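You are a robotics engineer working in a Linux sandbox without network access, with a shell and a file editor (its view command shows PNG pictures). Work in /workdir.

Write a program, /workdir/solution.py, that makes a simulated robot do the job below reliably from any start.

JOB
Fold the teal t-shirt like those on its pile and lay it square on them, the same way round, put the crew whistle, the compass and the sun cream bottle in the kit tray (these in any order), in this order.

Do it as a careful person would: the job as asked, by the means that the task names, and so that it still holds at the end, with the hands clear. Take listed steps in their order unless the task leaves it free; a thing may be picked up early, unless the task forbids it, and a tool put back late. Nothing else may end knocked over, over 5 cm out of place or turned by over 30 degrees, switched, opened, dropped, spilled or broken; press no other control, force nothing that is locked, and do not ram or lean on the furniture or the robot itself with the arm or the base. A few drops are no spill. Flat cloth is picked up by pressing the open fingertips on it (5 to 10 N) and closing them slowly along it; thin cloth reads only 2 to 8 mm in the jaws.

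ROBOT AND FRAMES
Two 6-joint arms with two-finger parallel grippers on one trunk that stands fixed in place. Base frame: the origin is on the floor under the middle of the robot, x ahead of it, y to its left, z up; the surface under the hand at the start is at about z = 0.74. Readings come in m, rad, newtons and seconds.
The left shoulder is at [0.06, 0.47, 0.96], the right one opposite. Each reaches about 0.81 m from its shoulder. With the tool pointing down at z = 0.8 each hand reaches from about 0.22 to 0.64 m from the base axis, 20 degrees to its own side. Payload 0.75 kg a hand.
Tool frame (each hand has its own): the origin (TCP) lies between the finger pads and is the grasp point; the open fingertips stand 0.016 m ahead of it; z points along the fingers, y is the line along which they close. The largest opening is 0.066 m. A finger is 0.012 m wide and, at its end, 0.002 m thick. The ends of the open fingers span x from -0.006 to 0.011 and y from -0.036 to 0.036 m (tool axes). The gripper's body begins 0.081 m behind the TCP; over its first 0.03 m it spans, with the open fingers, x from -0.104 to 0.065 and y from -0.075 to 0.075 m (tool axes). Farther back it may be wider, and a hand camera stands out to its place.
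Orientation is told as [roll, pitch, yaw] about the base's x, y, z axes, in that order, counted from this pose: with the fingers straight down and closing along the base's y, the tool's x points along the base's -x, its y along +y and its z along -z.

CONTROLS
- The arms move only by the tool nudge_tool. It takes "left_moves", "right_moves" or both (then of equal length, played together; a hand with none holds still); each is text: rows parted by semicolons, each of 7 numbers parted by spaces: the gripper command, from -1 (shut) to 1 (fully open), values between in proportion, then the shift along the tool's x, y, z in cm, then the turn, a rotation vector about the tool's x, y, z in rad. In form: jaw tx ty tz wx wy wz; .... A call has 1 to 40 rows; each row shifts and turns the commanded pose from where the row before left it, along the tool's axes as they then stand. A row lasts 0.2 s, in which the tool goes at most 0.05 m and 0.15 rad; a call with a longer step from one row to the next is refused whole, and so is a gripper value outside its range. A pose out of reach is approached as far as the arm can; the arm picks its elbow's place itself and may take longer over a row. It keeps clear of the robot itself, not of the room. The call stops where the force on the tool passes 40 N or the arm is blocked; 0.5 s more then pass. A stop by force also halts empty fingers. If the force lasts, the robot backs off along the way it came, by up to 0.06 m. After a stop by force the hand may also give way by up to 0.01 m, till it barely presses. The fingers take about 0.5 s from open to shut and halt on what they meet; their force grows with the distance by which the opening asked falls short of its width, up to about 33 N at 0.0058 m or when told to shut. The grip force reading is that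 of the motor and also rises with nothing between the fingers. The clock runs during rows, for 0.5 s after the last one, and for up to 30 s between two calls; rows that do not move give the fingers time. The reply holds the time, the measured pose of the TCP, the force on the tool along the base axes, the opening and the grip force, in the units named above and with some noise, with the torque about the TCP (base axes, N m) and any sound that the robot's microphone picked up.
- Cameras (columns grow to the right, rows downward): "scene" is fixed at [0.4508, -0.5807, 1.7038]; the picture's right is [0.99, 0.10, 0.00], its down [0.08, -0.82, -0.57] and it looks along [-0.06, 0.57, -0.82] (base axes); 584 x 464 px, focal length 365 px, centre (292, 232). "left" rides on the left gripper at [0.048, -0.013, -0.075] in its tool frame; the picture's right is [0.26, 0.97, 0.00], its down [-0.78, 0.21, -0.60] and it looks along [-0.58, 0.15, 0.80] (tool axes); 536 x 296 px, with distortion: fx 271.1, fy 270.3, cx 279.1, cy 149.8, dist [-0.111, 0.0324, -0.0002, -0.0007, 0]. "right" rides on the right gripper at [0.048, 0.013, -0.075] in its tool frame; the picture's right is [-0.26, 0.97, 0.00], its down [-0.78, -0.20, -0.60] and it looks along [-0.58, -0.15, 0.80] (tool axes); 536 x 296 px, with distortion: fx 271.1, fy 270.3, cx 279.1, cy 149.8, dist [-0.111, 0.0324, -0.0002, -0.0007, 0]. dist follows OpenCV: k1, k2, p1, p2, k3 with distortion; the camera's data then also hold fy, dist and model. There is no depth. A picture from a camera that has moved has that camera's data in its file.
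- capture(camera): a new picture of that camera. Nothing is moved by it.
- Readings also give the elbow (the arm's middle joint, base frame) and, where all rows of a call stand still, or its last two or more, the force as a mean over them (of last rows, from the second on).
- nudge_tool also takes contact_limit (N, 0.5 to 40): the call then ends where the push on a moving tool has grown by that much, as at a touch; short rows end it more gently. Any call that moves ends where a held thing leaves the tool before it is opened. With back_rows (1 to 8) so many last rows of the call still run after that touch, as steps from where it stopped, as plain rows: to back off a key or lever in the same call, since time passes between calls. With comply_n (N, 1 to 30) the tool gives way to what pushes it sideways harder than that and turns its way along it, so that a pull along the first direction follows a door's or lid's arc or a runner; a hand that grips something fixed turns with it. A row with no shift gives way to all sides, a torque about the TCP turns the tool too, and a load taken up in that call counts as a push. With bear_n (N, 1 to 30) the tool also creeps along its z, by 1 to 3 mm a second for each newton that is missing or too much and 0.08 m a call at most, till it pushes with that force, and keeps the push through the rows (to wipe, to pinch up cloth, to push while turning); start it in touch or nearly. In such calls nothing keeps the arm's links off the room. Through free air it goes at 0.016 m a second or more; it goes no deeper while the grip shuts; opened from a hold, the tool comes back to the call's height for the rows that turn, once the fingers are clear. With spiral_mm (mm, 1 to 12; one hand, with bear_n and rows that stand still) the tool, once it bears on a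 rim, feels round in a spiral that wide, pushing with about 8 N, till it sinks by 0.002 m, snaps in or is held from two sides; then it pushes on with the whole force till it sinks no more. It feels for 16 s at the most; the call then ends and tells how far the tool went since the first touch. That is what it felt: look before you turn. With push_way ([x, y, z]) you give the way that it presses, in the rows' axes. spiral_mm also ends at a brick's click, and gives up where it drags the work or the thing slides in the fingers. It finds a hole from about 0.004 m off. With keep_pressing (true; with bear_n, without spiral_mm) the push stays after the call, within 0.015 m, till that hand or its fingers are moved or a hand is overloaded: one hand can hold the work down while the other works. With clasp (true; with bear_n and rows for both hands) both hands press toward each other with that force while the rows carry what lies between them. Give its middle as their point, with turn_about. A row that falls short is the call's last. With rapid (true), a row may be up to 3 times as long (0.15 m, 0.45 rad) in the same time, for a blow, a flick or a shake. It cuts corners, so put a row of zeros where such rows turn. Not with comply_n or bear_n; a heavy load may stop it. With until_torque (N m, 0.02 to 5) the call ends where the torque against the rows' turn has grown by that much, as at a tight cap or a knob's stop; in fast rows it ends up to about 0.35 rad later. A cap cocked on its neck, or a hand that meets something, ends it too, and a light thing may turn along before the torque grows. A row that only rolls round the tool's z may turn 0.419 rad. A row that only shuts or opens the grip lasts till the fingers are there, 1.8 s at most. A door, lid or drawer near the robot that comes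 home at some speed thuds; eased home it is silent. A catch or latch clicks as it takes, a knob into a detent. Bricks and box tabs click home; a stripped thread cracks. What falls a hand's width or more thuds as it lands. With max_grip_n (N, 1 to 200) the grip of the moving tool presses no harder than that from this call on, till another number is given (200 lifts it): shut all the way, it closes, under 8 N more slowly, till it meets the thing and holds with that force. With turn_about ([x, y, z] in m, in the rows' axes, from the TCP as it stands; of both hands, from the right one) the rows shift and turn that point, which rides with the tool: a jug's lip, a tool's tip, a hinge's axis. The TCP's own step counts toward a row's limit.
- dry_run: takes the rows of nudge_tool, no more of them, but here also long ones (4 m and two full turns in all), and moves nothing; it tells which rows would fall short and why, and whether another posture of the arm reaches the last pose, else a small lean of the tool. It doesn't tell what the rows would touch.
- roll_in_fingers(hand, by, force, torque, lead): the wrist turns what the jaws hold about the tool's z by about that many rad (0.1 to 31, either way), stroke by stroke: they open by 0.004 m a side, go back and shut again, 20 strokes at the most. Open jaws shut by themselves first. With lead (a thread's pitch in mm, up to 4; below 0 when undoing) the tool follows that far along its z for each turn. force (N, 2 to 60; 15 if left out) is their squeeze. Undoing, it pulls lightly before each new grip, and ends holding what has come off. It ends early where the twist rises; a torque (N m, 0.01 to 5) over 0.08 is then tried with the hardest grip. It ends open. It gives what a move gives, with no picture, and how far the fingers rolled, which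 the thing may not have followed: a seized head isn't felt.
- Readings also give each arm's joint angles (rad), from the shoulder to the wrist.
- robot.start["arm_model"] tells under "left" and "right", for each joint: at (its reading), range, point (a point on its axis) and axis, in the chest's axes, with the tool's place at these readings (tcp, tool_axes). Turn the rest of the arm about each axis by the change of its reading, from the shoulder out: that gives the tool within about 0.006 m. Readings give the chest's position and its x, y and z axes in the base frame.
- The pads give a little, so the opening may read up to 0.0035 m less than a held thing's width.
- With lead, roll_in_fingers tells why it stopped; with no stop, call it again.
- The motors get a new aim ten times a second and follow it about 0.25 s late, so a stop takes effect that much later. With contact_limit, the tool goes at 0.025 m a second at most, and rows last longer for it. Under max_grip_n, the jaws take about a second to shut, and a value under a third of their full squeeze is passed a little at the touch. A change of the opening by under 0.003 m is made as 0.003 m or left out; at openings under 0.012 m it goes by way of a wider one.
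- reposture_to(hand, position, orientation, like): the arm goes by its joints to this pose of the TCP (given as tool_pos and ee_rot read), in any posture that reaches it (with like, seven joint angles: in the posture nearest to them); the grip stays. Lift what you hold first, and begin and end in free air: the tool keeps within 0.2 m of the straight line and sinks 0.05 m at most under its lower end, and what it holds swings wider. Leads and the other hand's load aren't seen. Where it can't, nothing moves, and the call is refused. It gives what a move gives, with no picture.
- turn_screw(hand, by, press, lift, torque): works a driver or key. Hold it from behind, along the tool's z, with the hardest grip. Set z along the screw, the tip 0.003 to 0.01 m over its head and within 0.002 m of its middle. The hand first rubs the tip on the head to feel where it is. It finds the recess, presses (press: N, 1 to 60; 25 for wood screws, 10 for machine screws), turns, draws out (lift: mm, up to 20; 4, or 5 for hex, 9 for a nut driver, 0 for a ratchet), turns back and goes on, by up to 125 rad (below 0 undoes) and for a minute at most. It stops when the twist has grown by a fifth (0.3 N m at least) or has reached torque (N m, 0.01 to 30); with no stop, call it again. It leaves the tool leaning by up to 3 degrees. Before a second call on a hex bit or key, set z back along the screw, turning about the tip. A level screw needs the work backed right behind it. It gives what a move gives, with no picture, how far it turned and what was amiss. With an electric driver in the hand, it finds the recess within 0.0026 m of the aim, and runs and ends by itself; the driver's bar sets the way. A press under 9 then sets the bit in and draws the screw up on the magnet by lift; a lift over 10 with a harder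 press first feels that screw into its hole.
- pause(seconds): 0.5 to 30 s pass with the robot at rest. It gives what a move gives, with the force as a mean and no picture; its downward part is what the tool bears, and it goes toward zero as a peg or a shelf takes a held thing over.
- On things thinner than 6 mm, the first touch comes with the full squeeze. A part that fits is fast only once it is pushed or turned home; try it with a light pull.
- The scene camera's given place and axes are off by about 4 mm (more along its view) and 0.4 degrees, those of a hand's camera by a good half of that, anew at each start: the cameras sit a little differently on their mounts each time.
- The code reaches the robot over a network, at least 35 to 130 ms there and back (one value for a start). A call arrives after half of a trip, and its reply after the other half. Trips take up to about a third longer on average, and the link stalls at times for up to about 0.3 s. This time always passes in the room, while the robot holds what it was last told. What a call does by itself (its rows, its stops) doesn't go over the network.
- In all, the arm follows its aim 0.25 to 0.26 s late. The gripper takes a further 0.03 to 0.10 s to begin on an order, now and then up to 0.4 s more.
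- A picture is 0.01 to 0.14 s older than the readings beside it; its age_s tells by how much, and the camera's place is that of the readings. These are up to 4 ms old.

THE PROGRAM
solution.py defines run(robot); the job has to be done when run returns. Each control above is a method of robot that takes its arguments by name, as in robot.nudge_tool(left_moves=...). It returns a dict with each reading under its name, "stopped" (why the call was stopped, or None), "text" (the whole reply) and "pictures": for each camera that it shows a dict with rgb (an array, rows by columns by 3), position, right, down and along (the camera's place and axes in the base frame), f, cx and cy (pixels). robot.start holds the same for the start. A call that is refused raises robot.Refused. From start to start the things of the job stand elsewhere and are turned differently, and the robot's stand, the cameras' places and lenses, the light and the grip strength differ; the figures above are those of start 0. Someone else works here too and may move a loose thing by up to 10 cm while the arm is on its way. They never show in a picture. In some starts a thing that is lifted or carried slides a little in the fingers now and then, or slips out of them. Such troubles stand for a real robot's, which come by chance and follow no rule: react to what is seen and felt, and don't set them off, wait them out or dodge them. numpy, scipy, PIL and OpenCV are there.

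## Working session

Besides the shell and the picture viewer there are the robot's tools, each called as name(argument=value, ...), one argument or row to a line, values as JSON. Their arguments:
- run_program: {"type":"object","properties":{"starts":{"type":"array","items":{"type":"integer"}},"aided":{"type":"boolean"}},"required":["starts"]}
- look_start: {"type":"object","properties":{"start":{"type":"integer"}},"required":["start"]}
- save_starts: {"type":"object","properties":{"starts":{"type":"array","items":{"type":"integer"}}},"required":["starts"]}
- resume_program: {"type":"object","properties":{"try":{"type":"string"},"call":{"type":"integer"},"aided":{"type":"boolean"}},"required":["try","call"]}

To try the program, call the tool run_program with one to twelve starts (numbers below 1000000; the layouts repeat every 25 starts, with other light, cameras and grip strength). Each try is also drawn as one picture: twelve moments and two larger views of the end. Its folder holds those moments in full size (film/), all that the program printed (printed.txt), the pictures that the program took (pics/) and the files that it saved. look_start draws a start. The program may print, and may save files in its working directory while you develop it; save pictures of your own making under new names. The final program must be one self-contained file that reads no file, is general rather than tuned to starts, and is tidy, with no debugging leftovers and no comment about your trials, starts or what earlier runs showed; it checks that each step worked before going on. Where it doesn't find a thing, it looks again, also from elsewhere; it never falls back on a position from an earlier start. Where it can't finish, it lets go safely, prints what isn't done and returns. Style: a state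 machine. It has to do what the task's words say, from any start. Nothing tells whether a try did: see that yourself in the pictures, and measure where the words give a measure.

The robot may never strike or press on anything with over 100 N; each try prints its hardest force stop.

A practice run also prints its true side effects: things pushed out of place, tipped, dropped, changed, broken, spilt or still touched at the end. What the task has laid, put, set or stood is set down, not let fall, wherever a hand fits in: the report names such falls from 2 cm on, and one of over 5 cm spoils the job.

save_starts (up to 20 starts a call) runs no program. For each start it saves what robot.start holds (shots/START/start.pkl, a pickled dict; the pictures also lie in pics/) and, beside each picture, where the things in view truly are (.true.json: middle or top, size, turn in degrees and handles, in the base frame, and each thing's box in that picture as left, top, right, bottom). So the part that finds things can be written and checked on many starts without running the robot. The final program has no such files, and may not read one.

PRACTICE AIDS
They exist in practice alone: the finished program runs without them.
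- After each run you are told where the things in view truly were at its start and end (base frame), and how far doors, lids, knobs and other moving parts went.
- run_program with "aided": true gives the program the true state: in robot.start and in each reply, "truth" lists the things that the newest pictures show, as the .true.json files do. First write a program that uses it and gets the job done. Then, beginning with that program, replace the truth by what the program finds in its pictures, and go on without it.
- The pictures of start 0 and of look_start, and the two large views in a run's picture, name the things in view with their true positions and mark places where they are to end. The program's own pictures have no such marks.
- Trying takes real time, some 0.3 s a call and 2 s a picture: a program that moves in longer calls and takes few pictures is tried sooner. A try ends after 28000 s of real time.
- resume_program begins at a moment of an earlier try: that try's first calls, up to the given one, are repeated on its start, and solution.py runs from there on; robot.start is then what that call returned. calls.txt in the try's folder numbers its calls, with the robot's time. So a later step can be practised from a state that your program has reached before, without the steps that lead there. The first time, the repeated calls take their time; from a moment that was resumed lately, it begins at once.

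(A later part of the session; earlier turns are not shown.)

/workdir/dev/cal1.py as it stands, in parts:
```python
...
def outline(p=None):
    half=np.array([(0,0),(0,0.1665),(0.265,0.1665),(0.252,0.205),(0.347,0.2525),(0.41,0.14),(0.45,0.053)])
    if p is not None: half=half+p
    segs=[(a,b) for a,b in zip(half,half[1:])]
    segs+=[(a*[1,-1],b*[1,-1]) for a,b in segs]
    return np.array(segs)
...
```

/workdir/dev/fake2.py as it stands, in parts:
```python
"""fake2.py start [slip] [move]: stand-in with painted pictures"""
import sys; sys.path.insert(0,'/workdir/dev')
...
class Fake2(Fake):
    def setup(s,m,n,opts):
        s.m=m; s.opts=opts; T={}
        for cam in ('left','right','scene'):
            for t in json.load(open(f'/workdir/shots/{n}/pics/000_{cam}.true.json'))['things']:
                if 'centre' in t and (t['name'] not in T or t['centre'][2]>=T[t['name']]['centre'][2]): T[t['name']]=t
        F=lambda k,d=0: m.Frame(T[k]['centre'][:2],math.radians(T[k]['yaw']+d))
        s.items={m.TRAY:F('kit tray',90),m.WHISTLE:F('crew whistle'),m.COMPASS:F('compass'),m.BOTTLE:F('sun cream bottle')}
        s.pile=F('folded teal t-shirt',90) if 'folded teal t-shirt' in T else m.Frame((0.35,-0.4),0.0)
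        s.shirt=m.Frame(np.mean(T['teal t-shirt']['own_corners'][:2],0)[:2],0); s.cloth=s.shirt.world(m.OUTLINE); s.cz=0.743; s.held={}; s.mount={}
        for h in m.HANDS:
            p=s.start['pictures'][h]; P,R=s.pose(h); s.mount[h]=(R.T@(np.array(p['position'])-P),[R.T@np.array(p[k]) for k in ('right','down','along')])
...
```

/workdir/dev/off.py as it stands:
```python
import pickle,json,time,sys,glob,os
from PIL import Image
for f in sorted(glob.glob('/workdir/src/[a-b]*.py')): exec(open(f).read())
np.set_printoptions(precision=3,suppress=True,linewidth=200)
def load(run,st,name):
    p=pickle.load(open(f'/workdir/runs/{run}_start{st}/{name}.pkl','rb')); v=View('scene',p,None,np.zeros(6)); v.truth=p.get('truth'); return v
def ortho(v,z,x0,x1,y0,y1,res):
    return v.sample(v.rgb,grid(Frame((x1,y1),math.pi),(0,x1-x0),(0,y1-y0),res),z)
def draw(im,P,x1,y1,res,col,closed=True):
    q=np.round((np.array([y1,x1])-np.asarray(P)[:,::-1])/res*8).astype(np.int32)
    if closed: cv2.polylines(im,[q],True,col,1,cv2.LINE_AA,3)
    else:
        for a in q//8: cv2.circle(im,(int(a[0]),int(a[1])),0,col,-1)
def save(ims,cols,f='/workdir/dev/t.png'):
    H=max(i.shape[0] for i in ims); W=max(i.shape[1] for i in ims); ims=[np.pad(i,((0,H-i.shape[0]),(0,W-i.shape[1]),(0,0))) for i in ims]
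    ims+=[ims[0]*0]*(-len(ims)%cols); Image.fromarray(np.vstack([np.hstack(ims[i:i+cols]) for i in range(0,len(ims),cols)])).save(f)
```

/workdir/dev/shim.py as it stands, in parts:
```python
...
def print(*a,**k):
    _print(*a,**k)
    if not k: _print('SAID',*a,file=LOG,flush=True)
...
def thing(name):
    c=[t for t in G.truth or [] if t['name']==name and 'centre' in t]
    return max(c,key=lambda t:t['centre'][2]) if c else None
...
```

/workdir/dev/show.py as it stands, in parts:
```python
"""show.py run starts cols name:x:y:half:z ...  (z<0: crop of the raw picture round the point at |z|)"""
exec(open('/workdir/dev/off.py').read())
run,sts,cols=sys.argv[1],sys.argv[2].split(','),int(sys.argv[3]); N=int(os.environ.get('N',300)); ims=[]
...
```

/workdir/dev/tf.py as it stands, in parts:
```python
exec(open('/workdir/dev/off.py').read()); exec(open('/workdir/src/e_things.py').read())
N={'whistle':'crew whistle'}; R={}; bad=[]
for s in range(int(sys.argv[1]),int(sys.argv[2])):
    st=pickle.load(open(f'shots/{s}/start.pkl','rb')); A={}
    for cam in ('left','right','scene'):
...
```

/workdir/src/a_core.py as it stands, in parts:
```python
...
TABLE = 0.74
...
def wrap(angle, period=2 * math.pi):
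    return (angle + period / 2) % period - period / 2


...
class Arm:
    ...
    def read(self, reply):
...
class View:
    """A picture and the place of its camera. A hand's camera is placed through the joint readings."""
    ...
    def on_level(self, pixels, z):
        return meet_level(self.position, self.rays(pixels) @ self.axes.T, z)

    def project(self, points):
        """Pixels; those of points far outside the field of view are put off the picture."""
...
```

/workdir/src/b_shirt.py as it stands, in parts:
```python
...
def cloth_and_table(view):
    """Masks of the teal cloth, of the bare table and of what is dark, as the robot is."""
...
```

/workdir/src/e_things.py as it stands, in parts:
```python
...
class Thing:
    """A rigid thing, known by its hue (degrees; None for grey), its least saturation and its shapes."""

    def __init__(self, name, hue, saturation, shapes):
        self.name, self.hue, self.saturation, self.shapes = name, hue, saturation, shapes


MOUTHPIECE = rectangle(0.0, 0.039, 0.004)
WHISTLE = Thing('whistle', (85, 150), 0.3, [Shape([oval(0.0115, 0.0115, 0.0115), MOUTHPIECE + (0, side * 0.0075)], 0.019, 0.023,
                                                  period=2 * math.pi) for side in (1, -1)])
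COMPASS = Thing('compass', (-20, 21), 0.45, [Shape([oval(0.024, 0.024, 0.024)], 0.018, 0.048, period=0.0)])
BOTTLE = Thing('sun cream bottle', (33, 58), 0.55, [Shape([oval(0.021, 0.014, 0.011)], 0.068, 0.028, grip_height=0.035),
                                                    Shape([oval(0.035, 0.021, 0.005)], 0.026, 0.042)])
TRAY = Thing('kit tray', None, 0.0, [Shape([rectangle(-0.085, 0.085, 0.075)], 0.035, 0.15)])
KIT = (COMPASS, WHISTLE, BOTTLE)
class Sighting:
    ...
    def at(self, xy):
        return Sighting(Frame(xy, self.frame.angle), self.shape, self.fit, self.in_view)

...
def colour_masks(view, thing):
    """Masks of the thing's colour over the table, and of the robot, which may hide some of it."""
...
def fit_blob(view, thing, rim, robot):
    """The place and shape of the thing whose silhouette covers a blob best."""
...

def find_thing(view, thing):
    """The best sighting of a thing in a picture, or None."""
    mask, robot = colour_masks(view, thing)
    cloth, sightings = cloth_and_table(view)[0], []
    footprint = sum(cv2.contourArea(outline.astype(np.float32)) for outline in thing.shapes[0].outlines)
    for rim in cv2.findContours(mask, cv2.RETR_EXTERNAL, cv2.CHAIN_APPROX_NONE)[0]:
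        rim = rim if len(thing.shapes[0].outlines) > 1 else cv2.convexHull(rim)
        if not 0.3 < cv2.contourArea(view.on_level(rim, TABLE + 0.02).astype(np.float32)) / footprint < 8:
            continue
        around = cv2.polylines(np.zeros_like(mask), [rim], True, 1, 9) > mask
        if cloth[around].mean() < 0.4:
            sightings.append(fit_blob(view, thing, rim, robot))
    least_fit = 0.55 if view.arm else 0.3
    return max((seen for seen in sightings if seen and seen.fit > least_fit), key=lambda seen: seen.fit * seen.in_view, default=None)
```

```bash
cd /workdir && python - <<'E'
import re
s=open('src/e_things.py').read()
old=s[s.index('def find_thing(view, thing):'):]
new='''def patches(view, mask, span):
    """The rims of a mask's patches, in groups: those within a span of a larger one belong to it."""
    groups = []
    for rim in sorted(cv2.findContours(mask, cv2.RETR_EXTERNAL, cv2.CHAIN_APPROX_NONE)[0], key=len, reverse=True):
        place = view.on_level(rim.mean(0), TABLE + 0.02)[0]
        group = next((rims for middle, rims in groups if np.linalg.norm(place - middle) < span), None)
        if group is None:
            groups.append((place, [rim]))
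        elif len(rim) > 0.1 * len(group[0]):
            group.append(rim)
    return [rims for _, rims in groups]


def find_thing(view, thing):
    """The best sighting of a thing in a picture, or None."""
    mask, robot = colour_masks(view, thing)
    cloth, sightings = cloth_and_table(view)[0], []
    footprint = sum(cv2.contourArea(outline.astype(np.float32)) for outline in thing.shapes[0].outlines)
    for rims in patches(view, mask, thing.span):
        rim = cv2.convexHull(np.vstack(rims)) if len(thing.shapes[0].outlines) == 1 else rims[0]
        if not 0.3 < cv2.contourArea(view.on_level(rim, TABLE + 0.02).astype(np.float32)) / footprint < 8:
            continue
        around = cv2.polylines(np.zeros_like(mask), [rim], True, 1, 9) > mask
        if cloth[around].mean() < 0.4:
            sightings.append(fit_blob(view, thing, rim, robot))
    least_fit = 0.55 if view.arm else 0.3
    return max((seen for seen in sightings if seen and seen.fit > least_fit), key=lambda seen: seen.fit * seen.in_view, default=None)
'''
s=s.replace(old,new)
s=s.replace('''    """A rigid thing, known by its hue (degrees; None for grey), its least saturation and its shapes."""

    def __init__(self, name, hue, saturation, shapes):
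        self.name, self.hue, self.saturation, self.shapes = name, hue, saturation, shapes
''','''    """A rigid thing: its hue (degrees; None for grey), least saturation, how far apart its coloured parts lie, its shapes."""

    def __init__(self, name, hue, saturation, span, shapes):
        self.name, self.hue, self.saturation, self.span, self.shapes = name, hue, saturation, span, shapes
''')
s=s.replace("(85, 150), 0.3, [","(85, 150), 0.3, 0.0, [").replace("(-20, 21), 0.45, [","(-20, 21), 0.38, 0.052, [").replace("(33, 58), 0.55, [","(33, 58), 0.55, 0.052, [").replace("None, 0.0, [Shape","None, 0.0, 0.0, [Shape")
open('src/e_things.py','w').write(s)
E
cat > dev/tw.py <<'E'
"""tw.py runs... : detector against the truth on saved wrist views"""
exec(open('/workdir/dev/off.py').read()); exec(open('/workdir/src/e_things.py').read())
N={'whistle':'crew whistle'}; R={}; bad=[]
for d in sorted(sum((glob.glob(f'/workdir/runs/{r}_start*') for r in sys.argv[1].split(',')),[])):
    run,st=os.path.basename(d).split('_start'); done=[]
    for f in sorted(sum((glob.glob(f'{d}/{p}*.pkl') for p in sys.argv[2].split(',')),[]),key=os.path.getmtime):
        name=os.path.basename(f)[:-4]; v=load(run,st,name); sc='_s' in name[-4:]; v.arm=None if sc else True
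        T={t['name']:t for t in v.truth or [] if 'centre' in t}
        key=np.r_[v.position,v.axes[:,0]*0.1,sum(np.array(t['centre']) for t in T.values() if 'shirt' not in t['name'])+np.zeros(3)]
        if any(np.abs(key-k).max()<0.004 for k in done): continue
        done.append(key)
        for th in KIT+(TRAY,):
            n=N.get(th.name,th.name); t=T.get(n); s=find_thing(v,th); kind=(n[:7],'scene' if sc else name[:4])
            vis=False
            if t:
                p=v.project(np.array(t['centre'])); m=5 if sc else 60 if th is TRAY else 30; vis=m<p[0]<v.rgb.shape[1]-m and m<p[1]<(v.rgb.shape[0] if sc else 215)-m
            if not s:
                if vis: R.setdefault(kind,[]).append(None); bad.append(f'{run}/{st}:{name}:{n[:6]}:miss')
                continue
            if not t: bad.append(f'{run}/{st}:{name}:{n[:6]}:ghost{s.fit:.2f}/{s.in_view:.2f}'); continue
            o=np.vstack(s.shape.outlines); e=np.linalg.norm(s.frame.at(*(o.min(0)+o.max(0))/2)-t['centre'][:2])
            a=abs(math.degrees(wrap(s.frame.angle-math.radians(t['yaw']+90*(th is TRAY)),math.pi))) if s.shape.period else 0
            if vis: R.setdefault(kind,[]).append((e*1000,a,s.fit,s.in_view))
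            if (vis and not sc and (e>0.012 or a>20 or s.fit<0.65)) or e>0.05 or (th is BOTTLE and (s.shape is th.shapes[1])!=(t['centre'][2]<0.77) and not sc): bad.append(f'{run}/{st}:{name}:{n[:6]}:e{e*1000:.0f}a{a:.0f}f{s.fit:.2f}v{s.in_view:.2f}s{th.shapes.index(s.shape)}')
for k,v in sorted(R.items()):
    g=np.array([x for x in v if x] or [[0]*4]); print(k,sum(map(bool,v)),'/',len(v),'median',np.median(g,0).round(2),'max',g.max(0)[:2].round(),'fit min',g[:,2].min().round(2))
print(len(bad),' '.join(bad[:int(os.environ.get('M',40))]))
E
time python dev/tw.py 030 find_thing,pick_up,check_tray,find_shirt_s
```

```text
('compass', 'chec') 9 / 10 median [2.5  0.   0.98 1.  ] max [11.  0.] fit min 0.95
('compass', 'find') 80 / 88 median [3.63 0.   0.97 1.  ] max [15.  0.] fit min 0.56
('compass', 'pick') 10 / 10 median [3.58 0.   0.97 0.98] max [13.  0.] fit min 0.95
('compass', 'scene') 11 / 16 median [10.42  0.    0.58  1.  ] max [25.  0.] fit min 0.39
('crew wh', 'chec') 10 / 10 median [4.61 1.   0.84 1.  ] max [11.  4.] fit min 0.8
('crew wh', 'find') 82 / 88 median [5.08 2.   0.84 1.  ] max [17. 13.] fit min 0.58
('crew wh', 'pick') 14 / 14 median [5.05 2.   0.87 0.94] max [23. 56.] fit min 0.82
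('crew wh', 'scene') 16 / 16 median [10.16  4.    0.75  1.  ] max [28. 28.] fit min 0.35
('kit tra', 'chec') 10 / 10 median [6.16 2.   0.93 1.  ] max [9. 3.] fit min 0.84
('kit tra', 'find') 79 / 79 median [5.31 2.   0.96 0.98] max [11. 83.] fit min 0.75
('kit tra', 'scene') 16 / 16 median [12.22  5.5   0.76  1.  ] max [45. 83.] fit min 0.32
('sun cre', 'chec') 10 / 10 median [3.19 4.5  0.89 1.  ] max [11. 10.] fit min 0.83
('sun cre', 'find') 78 / 79 median [3.81 1.   0.95 1.  ] max [14. 89.] fit min 0.74
('sun cre', 'pick') 18 / 18 median [3.36 2.   0.93 1.  ] max [8. 5.] fit min 0.79
('sun cre', 'scene') 16 / 16 median [ 6.99 16.5   0.83  1.  ] max [21. 85.] fit min 0.69
47 030/100:find_shirt_s0:compas:miss 030/100:find_thing_s0:compas:miss 030/100:find_thing_l5:compas:miss 030/100:find_thing_l8:compas:miss 030/100:find_thing_r2:sun cr:miss 030/100:find_thing_l11:crew w:miss 030/100:find_thing_r3:sun cr:e368a49f0.94v0.09s1 030/100:find_thing_s1:compas:miss 030/100:find_thing_l18:compas:miss 030/100:check_tray_l0:compas:miss 030/100:find_thing_l21:compas:miss 030/100:find_thing_s2:compas:miss 030/100:find_thing_r18:sun cr:e734a35f0.92v0.09s1 030/100:find_thing_l45:compas:miss 030/100:find_thing_l51:compas:e7a0f0.56v0.96s0 030/101:find_shirt_s0:compas:miss 030/101:find_thing_l0:compas:e14a0f0.99v1.00s0 030/101:find_thing_l0:crew w:miss 030/101:find_thing_l1:compas:e15a0f0.72v1.00s0 030/101:pick_up_l0:compas:e13a0f0.96v0.99s0 030/101:find_thing_l2:crew w:e16a1f0.83v1.00s0 030/101:find_thing_l3:compas:e12a0f0.97v1.00s0 030/101:pick_up_l1:crew w:e16a1f0.86v0.99s0 030/101:find_thing_l5:compas:e13a0f0.98v1.00s0 030/101:find_thing_l6:sun cr:e12a1f0.95v1.00s0 030/101:find_thing_l7:sun cr:e14a6f0.79v1.00s0 030/101:find_thing_l9:sun cr:e13a89f0.80v0.32s0 030/101:find_thing_l16:compas:e12a0f0.95v1.00s0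 030/101:find_thing_l16:sun cr:e12a1f0.94v1.00s0 030/102:find_thing_l1:compas:miss 030/102:find_thing_l1:crew w:miss 030/102:pick_up_l0:crew w:e23a56f0.89v0.58s1 030/102:find_thing_l3:crew w:miss 030/102:find_thing_l13:crew w:e6a13f0.58v0.39s0 030/102:find_thing_r12:sun cr:e843a60f0.57v0.32s0 030/102:find_thing_l49:crew w:miss 030/104:find_thing_l0:crew w:miss 030/104:find_thing_l1:compas:miss 030/110:find_thing_l0:kit tr:e5a83f0.75v0.64s0 030/110:find_thing_l1:compas:miss
real	0m59.763s
user	1m49.581s
sys	0m4.694s
```

```bash
cd /workdir && N=400 python dev/show.py 030 100 3 check_tray_l0:0.396:0.391:0.06:0.758 find_thing_l5:0.396:0.391:0.06:0.758 find_shirt_s0:0.272:0.612:0.08:-0.75 find_thing_r3 find_thing_l11 find_thing_r2 && cp dev/t.png dev/t1.png && N=400 python dev/show.py 030 101,102,104 4 pick_up_l0 find_thing_l0 find_thing_l1 find_thing_l3 && python - <<'E'
from PIL import Image
a=Image.open('/workdir/dev/t1.png');b=Image.open('/workdir/dev/t.png')
c=Image.new('RGB',(max(a.width,b.width),a.height+b.height));c.paste(a,(0,0));c.paste(b,(0,a.height));c.save('/workdir/dev/t.png');print(c.size)
E
```

```text
(1600, 1460)
```

View /workdir/dev/t.png

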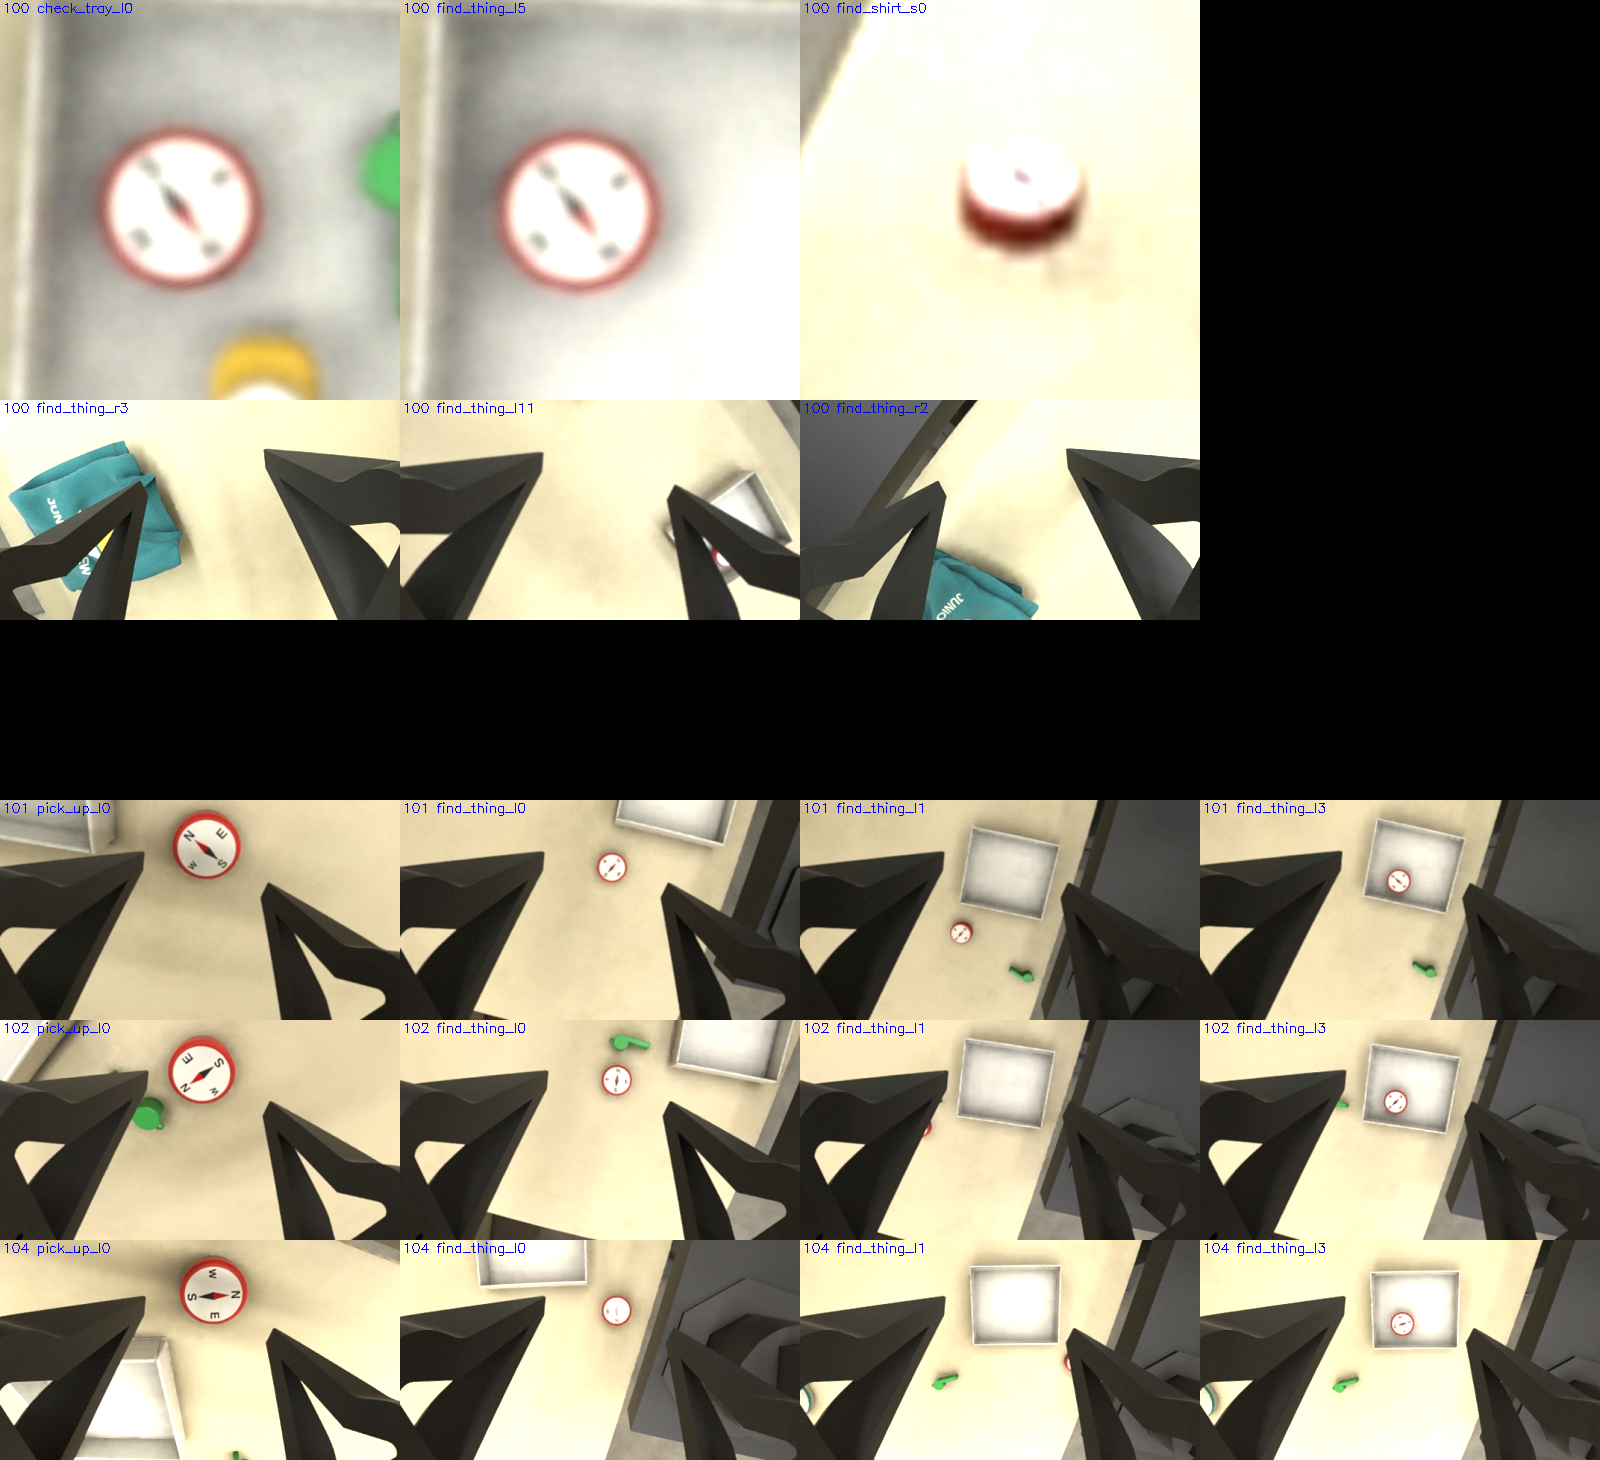

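```bash
cd /workdir && python - <<'E'
exec(open('dev/off.py').read())
ims=[]
for s in range(0,25):
    st=pickle.load(open(f'shots/{s}/start.pkl','rb')); v=View('scene',st['pictures']['scene'],None,np.zeros(6))
    im=ortho(v,0.75,0.12,0.92,-0.85,0.85,0.0044).copy(); cv2.putText(im,str(s),(2,12),0,0.45,(255,0,0),1); ims.append(im)
save(ims,4)
E
```

```text
(no output)
```

View /workdir/dev/t.png

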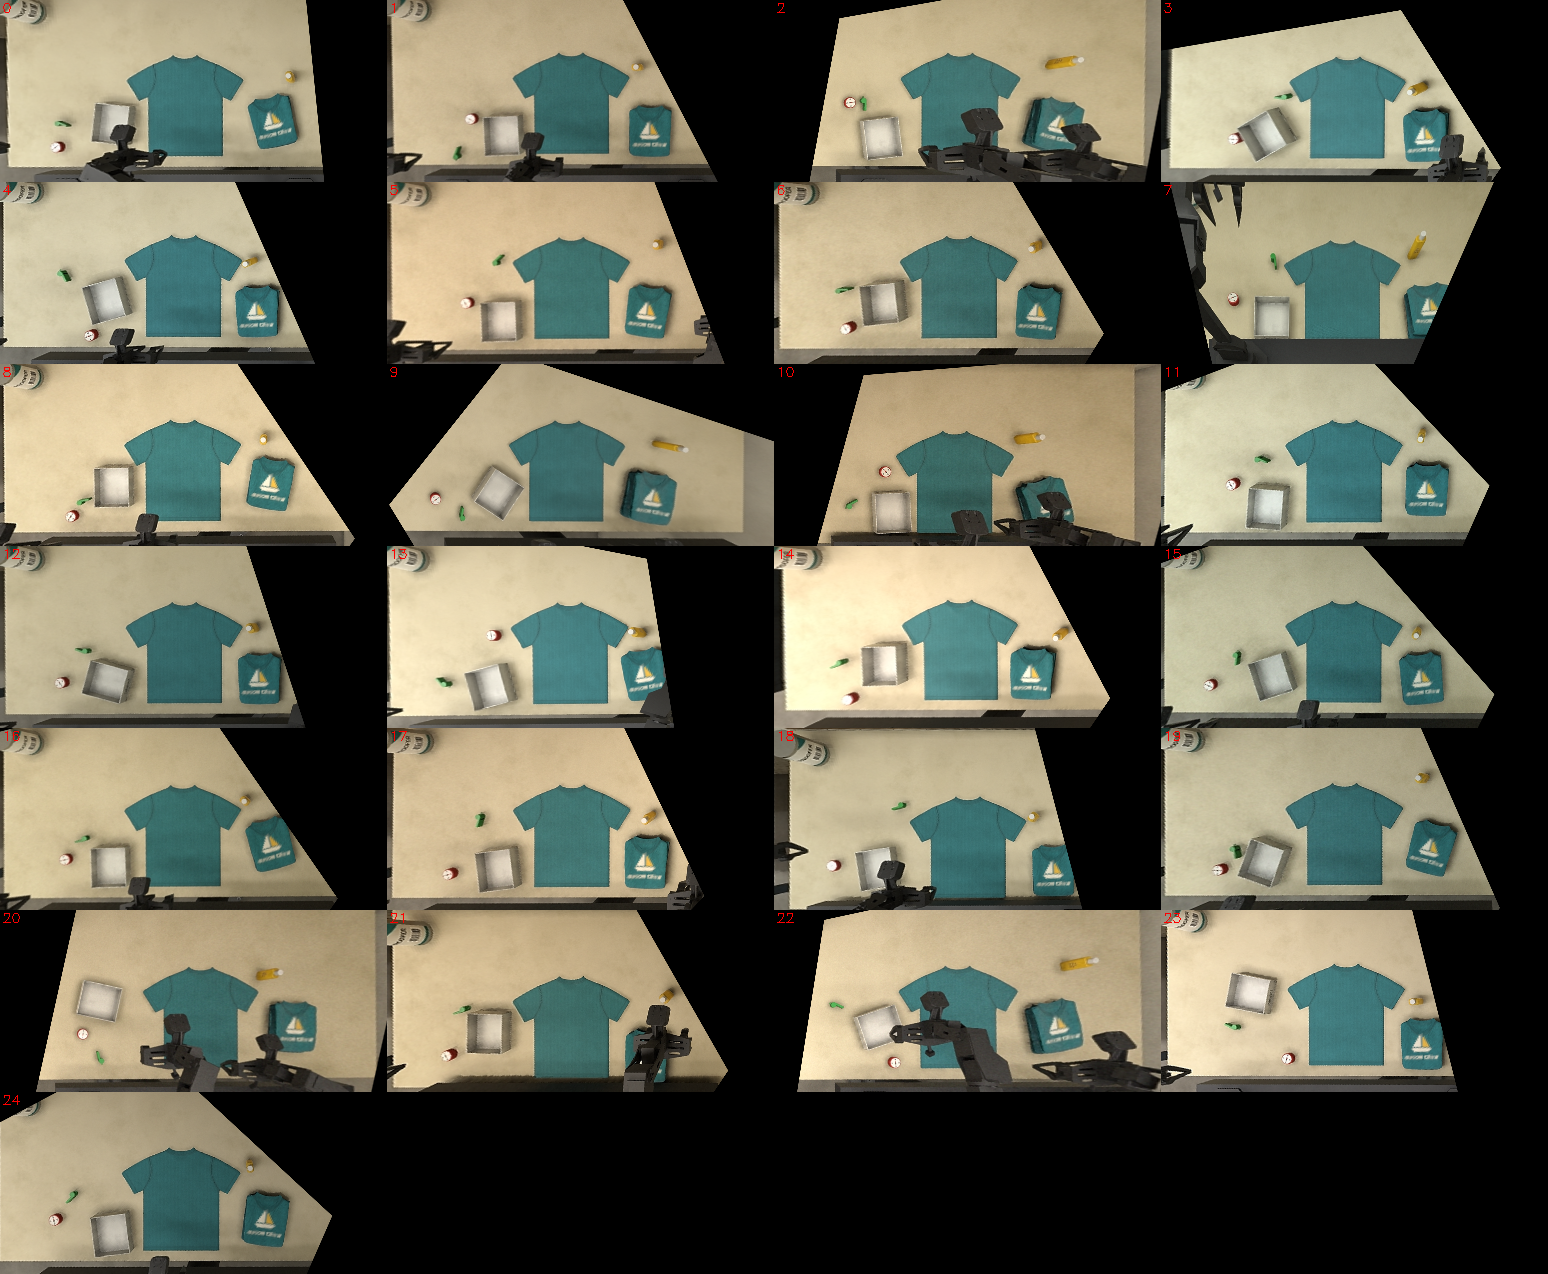

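```bash
cd /workdir && sed -i 's/(-20, 21), 0.38, 0.052/(-20, 21), 0.24, 0.052/; s/if seen and seen.fit > least_fit), key/if seen and seen.fit > least_fit and seen.in_view > 0.3), key/' src/e_things.py && M=100 python dev/tw.py 030 find_thing,pick_up,check_tray,find_shirt_s | tr ' ' '\n' | grep -v "030/101\|030/100:find_thing_l11" | tr '\n' ' '
```

```text
('compass', 'chec') 10 / 10 median [2.78 0.   0.91 1.  ] max [10.  0.] fit min 0.88 ('compass', 'find') 85 / 88 median [3.96 0.   0.93 1.  ] max [14.  0.] fit min 0.88 ('compass', 'pick') 10 / 10 median [3.58 0.   0.97 0.98] max [13.  0.] fit min 0.95 ('compass', 'scene') 15 / 16 median [8.37 0.   0.6  1.  ] max [22.  0.] fit min 0.32 ('crew wh', 'chec') 10 / 10 median [4.61 1.   0.84 1.  ] max [11.  4.] fit min 0.8 ('crew wh', 'find') 82 / 88 median [5.08 2.   0.84 1.  ] max [17. 13.] fit min 0.58 ('crew wh', 'pick') 14 / 14 median [5.05 2.   0.87 0.94] max [23. 56.] fit min 0.82 ('crew wh', 'scene') 16 / 16 median [10.16  4.    0.75  1.  ] max [28. 28.] fit min 0.35 ('kit tra', 'chec') 10 / 10 median [6.16 2.   0.93 1.  ] max [9. 3.] fit min 0.84 ('kit tra', 'find') 79 / 79 median [5.31 2.   0.96 0.98] max [11. 83.] fit min 0.75 ('kit tra', 'scene') 16 / 16 median [12.22  5.5   0.76  1.  ] max [45. 83.] fit min 0.32 ('sun cre', 'chec') 10 / 10 median [3.19 4.5  0.89 1.  ] max [11. 10.] fit min 0.83 ('sun cre', 'find') 78 / 79 median [3.81 1.   0.95 1.  ] max [14. 89.] fit min 0.74 ('sun cre', 'pick') 18 / 18 median [3.36 2.   0.93 1.  ] max [8. 5.] fit min 0.79 ('sun cre', 'scene') 16 / 16 median [ 6.99 16.5   0.83  1.  ] max [21. 85.] fit min 0.69 35 030/100:find_thing_r2:sun cr:miss w:miss w:miss w:e16a1f0.83v1.00s0 w:e16a1f0.86v0.99s0 cr:e12a1f0.95v1.00s0 cr:e14a6f0.79v1.00s0 cr:e13a89f0.80v0.32s0 cr:e12a1f0.94v1.00s0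 030/102:find_thing_l1:compas:miss 030/102:find_thing_l1:crew w:miss 030/102:pick_up_l0:crew w:e23a56f0.89v0.58s1 030/102:find_thing_l3:crew w:miss 030/102:find_thing_l13:crew w:e6a13f0.58v0.39s0 030/102:find_thing_r12:sun cr:e843a60f0.57v0.32s0 030/102:find_thing_l49:crew w:miss 030/104:find_thing_l0:crew w:miss 030/104:find_thing_l1:compas:miss 030/110:find_thing_l0:kit tr:e5a83f0.75v0.64s0 030/110:find_thing_l1:compas:miss 030/119:pick_up_l0:crew w:e16a56f0.87v0.32s0 030/119:pick_up_r0:sun cr:e26a21f0.65v0.33s1 030/119:pick_up_r1:sun cr:e27a16f0.71v0.33s1 030/119:pick_up_r2:sun cr:e27a21f0.67v0.34s1 030/120:pick_up_l1:kit tr:e57a3f0.89v0.44s0 030/123:find_thing_l1:crew w:e17a3f0.61v0.42s1 030/123:find_thing_l3:crew w:e14a3f0.77v0.47s1 
```

```bash
cd /workdir && grep -n "STATE pick_up" -A7 runs/030_start119/log.txt | sed -n 17,34p | cut -c1-140; grep -h "carry\|PICK" runs/030_start10[12]/log.txt | cut -c1-130
```

```text
165-STATE put_in_tray c109
--
174:STATE pick_up c116
175-pick_up    c117 t=211/1229 r [ 0.711 -0.314  0.855] e=[1. 2. 2.] yaw=-0.6 tilt=36 F=[-3. -1.  1.] gap=0.066
176-   pic pick_up_r0 c118
177-SAID pick_up: the sun cream bottle is no longer where it was
178-let_go_saf c120 t=213/1232 l [0.365 0.336 0.924] e=[0. 0. 0.] yaw=-0.3 tilt=1 F=[ 3. -1. -2.] gap=0.0476
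179-let_go_saf c122 t=215/1234 r [ 0.71  -0.312  0.9  ] e=[ -2.   1. -20.] yaw=-0.6 tilt=37 F=[ 8.  3. -1.] gap=0.066
180-STATE find_thing c122
181-look_down  c123 t=218/1236 r [ 0.671 -0.327  0.983] e=[ 2. -2.  3.] yaw=-1.6 tilt=30 F=[10.  2. -0.] gap=0.066
--
184:STATE pick_up c124
185-pick_up    c125 t=221/1240 r [ 0.71  -0.312  0.858] e=[-0.  4.  5.] yaw=-0.7 tilt=37 F=[3. 0. 1.] gap=0.066
186-   pic pick_up_r1 c126
187-SAID pick_up: the sun cream bottle is no longer where it was
188-let_go_saf c128 t=223/1243 l [0.365 0.336 0.925] e=[-1.  0. -0.] yaw=-0.3 tilt=1 F=[-0.  0. -2.] gap=0.0597
189-let_go_saf c130 t=225/1246 r [ 0.709 -0.311  0.905] e=[ -1.   1. -15.] yaw=-0.7 tilt=39 F=[13.  6. -0.] gap=0.066
190-STATE find_thing c130
   pick_up PICK compass tilt -0.00 gap 0.0464
carry      c99 t=176/1094 l [0.33  0.378 0.789] e=[ 3. -0.  0.] yaw=-1.5 tilt=0 F=[ 5. -2. -2.] gap=0.046
carry      c100 t=177/1096 l [0.324 0.377 0.758] e=[-3. -1. -1.] yaw=-1.5 tilt=1 F=[ 1. -1.  3.] gap=0.046
carry      c101 t=178/1098 l [0.327 0.378 0.75 ] e=[1. 0. 3.] yaw=-1.5 tilt=1 F=[-1.  1. 15.] gap=0.046
carry      c103 t=181/1102 l [0.327 0.376 0.92 ] e=[ 1. -2. -0.] yaw=-1.5 tilt=0 F=[ 1. -0. -4.] gap=0.0601
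   pick_up PICK whistle tilt -0.29 gap 0.0218
carry      c117 t=201/1128 l [0.316 0.31  0.791] e=[-1.  1. -1.] yaw=0.1 tilt=17 F=[-5.  2.  0.] gap=0.0218
carry      c118 t=202/1131 l [0.317 0.309 0.762] e=[-0. -1. -0.] yaw=0.1 tilt=17 F=[ 2. -0.  2.] gap=0.0218
carry      c119 t=203/1133 l [0.317 0.31  0.751] e=[-0. -0.  1.] yaw=0.1 tilt=17 F=[ 1. -0.  2.] gap=0.0218
carry      c121 t=207/1136 l [0.319 0.31  0.92 ] e=[ 1. -0. -0.] yaw=0.1 tilt=17 F=[-1.  1. -4.] gap=0.0359
   pick_up PICK sun cream bottle tilt -0.00 gap 0.0269
carry      c129 t=219/1150 r [ 0.396 -0.003  0.789] e=[-4. -3. -6.] yaw=-1.2 tilt=2 F=[ 8. 11. -3.] gap=0.0269
carry      c130 t=220/1151 r [ 0.399 -0.001  0.785] e=[-1. -1. -2.] yaw=-1.2 tilt=0 F=[ 7. 12. -3.] gap=0.0269
carry      c131 t=221/1153 r [0.401 0.002 0.779] e=[1. 2. 4.] yaw=-1.2 tilt=1 F=[2. 2. 1.] gap=0.0269
carry      c133 t=224/1155 r [0.4   0.001 0.921] e=[-0.  1.  1.] yaw=-1.2 tilt=4 F=[-1. -2. -3.] gap=0.041
   pick_up PICK sun cream bottle tilt 0.00 gap 0.0269
carry      c151 t=262/1198 l [0.27  0.341 0.824] e=[ 1. -1.  3.] yaw=0.1 tilt=1 F=[ 4. -3. -2.] gap=0.0269
carry      c152 t=263/1199 l [0.267 0.343 0.79 ] e=[-2.  2. -1.] yaw=0.1 tilt=0 F=[ 1. -0.  2.] gap=0.0269
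carry      c153 t=264/1201 l [0.27  0.34  0.781] e=[ 1. -1.  2.] yaw=0.1 tilt=1 F=[-0.  1. 15.] gap=0.0269
carry      c155 t=267/1205 l [0.27  0.342 0.92 ] e=[2. 0. 0.] yaw=0.1 tilt=0 F=[ 0.  0. -4.] gap=0.041
   pick_up PICK compass tilt -0.00 gap 0.0463
carry      c92 t=171/1050 l [0.335 0.432 0.79 ] e=[ 1. -0.  1.] yaw=-1.5 tilt=0 F=[ 5. -0. -3.] gap=0.0463
carry      c93 t=172/1051 l [0.332 0.432 0.76 ] e=[-2. -1.  1.] yaw=-1.5 tilt=0 F=[ 2. -1.  3.] gap=0.0463
carry      c94 t=174/1053 l [0.337 0.433 0.746] e=[ 4.  0. -1.] yaw=-1.5 tilt=0 F=[-4.  0.  9.] gap=0.0463
carry      c96 t=177/1057 l [0.333 0.431 0.92 ] e=[-1. -2. -0.] yaw=-1.5 tilt=0 F=[ 0.  0. -4.] gap=0.0602
   pick_up PICK whistle tilt 0.00 gap 0.0221
carry      c106 t=196/1082 l [0.36  0.371 0.791] e=[3. 2. 2.] yaw=0.1 tilt=0 F=[ 5. -2. -3.] gap=0.0221
carry      c107 t=197/1083 l [0.356 0.367 0.759] e=[-0. -2. -0.] yaw=0.1 tilt=0 F=[ 2. -1.  3.] gap=0.0221
carry      c108 t=199/1085 l [0.355 0.37  0.747] e=[-2.  1. -0.] yaw=0.1 tilt=0 F=[-1. -0.  3.] gap=0.0221
carry      c110 t=202/1090 l [0.358 0.366 0.922] e=[ 1. -3.  2.] yaw=0.1 tilt=1 F=[-0.  0. -4.] gap=0.036
   pick_up PICK sun cream bottle tilt 0.00 gap 0.0278
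carry      c118 t=216/1110 r [ 0.401 -0.001  0.79 ] e=[ 1. -1. -5.] yaw=-0.4 tilt=0 F=[ 9. 11. -2.] gap=0.0278
carry      c119 t=217/1113 r [ 0.399 -0.     0.788] e=[-1. -0.  1.] yaw=-0.4 tilt=0 F=[ 7. 10. -2.] gap=0.0278
carry      c120 t=219/1115 r [0.4   0.001 0.78 ] e=[0. 1. 5.] yaw=-0.4 tilt=0 F=[-6. -8.  5.] gap=0.0278
carry      c122 t=222/1118 r [0.402 0.003 0.923] e=[2. 4. 3.] yaw=-0.4 tilt=5 F=[ 9. 12.  2.] gap=0.0418
   pick_up PICK sun cream bottle tilt -0.00 gap 0.0271
carry      c140 t=260/1160 l [0.281 0.394 0.821] e=[ 2. -3.  0.] yaw=0.1 tilt=0 F=[ 5. -2. -3.] gap=0.0271
carry      c141 t=261/1161 l [0.279 0.4   0.791] e=[1. 2. 0.] yaw=0.1 tilt=0 F=[ 1. -0.  2.] gap=0.0271
carry      c142 t=263/1163 l [0.276 0.396 0.777] e=[-2. -1. -2.] yaw=0.1 tilt=0 F=[1. 0. 2.] gap=0.0271
carry      c144 t=266/1165 l [0.28  0.397 0.922] e=[ 2. -0.  2.] yaw=0.1 tilt=0 F=[-0. -1. -4.] gap=0.041
```

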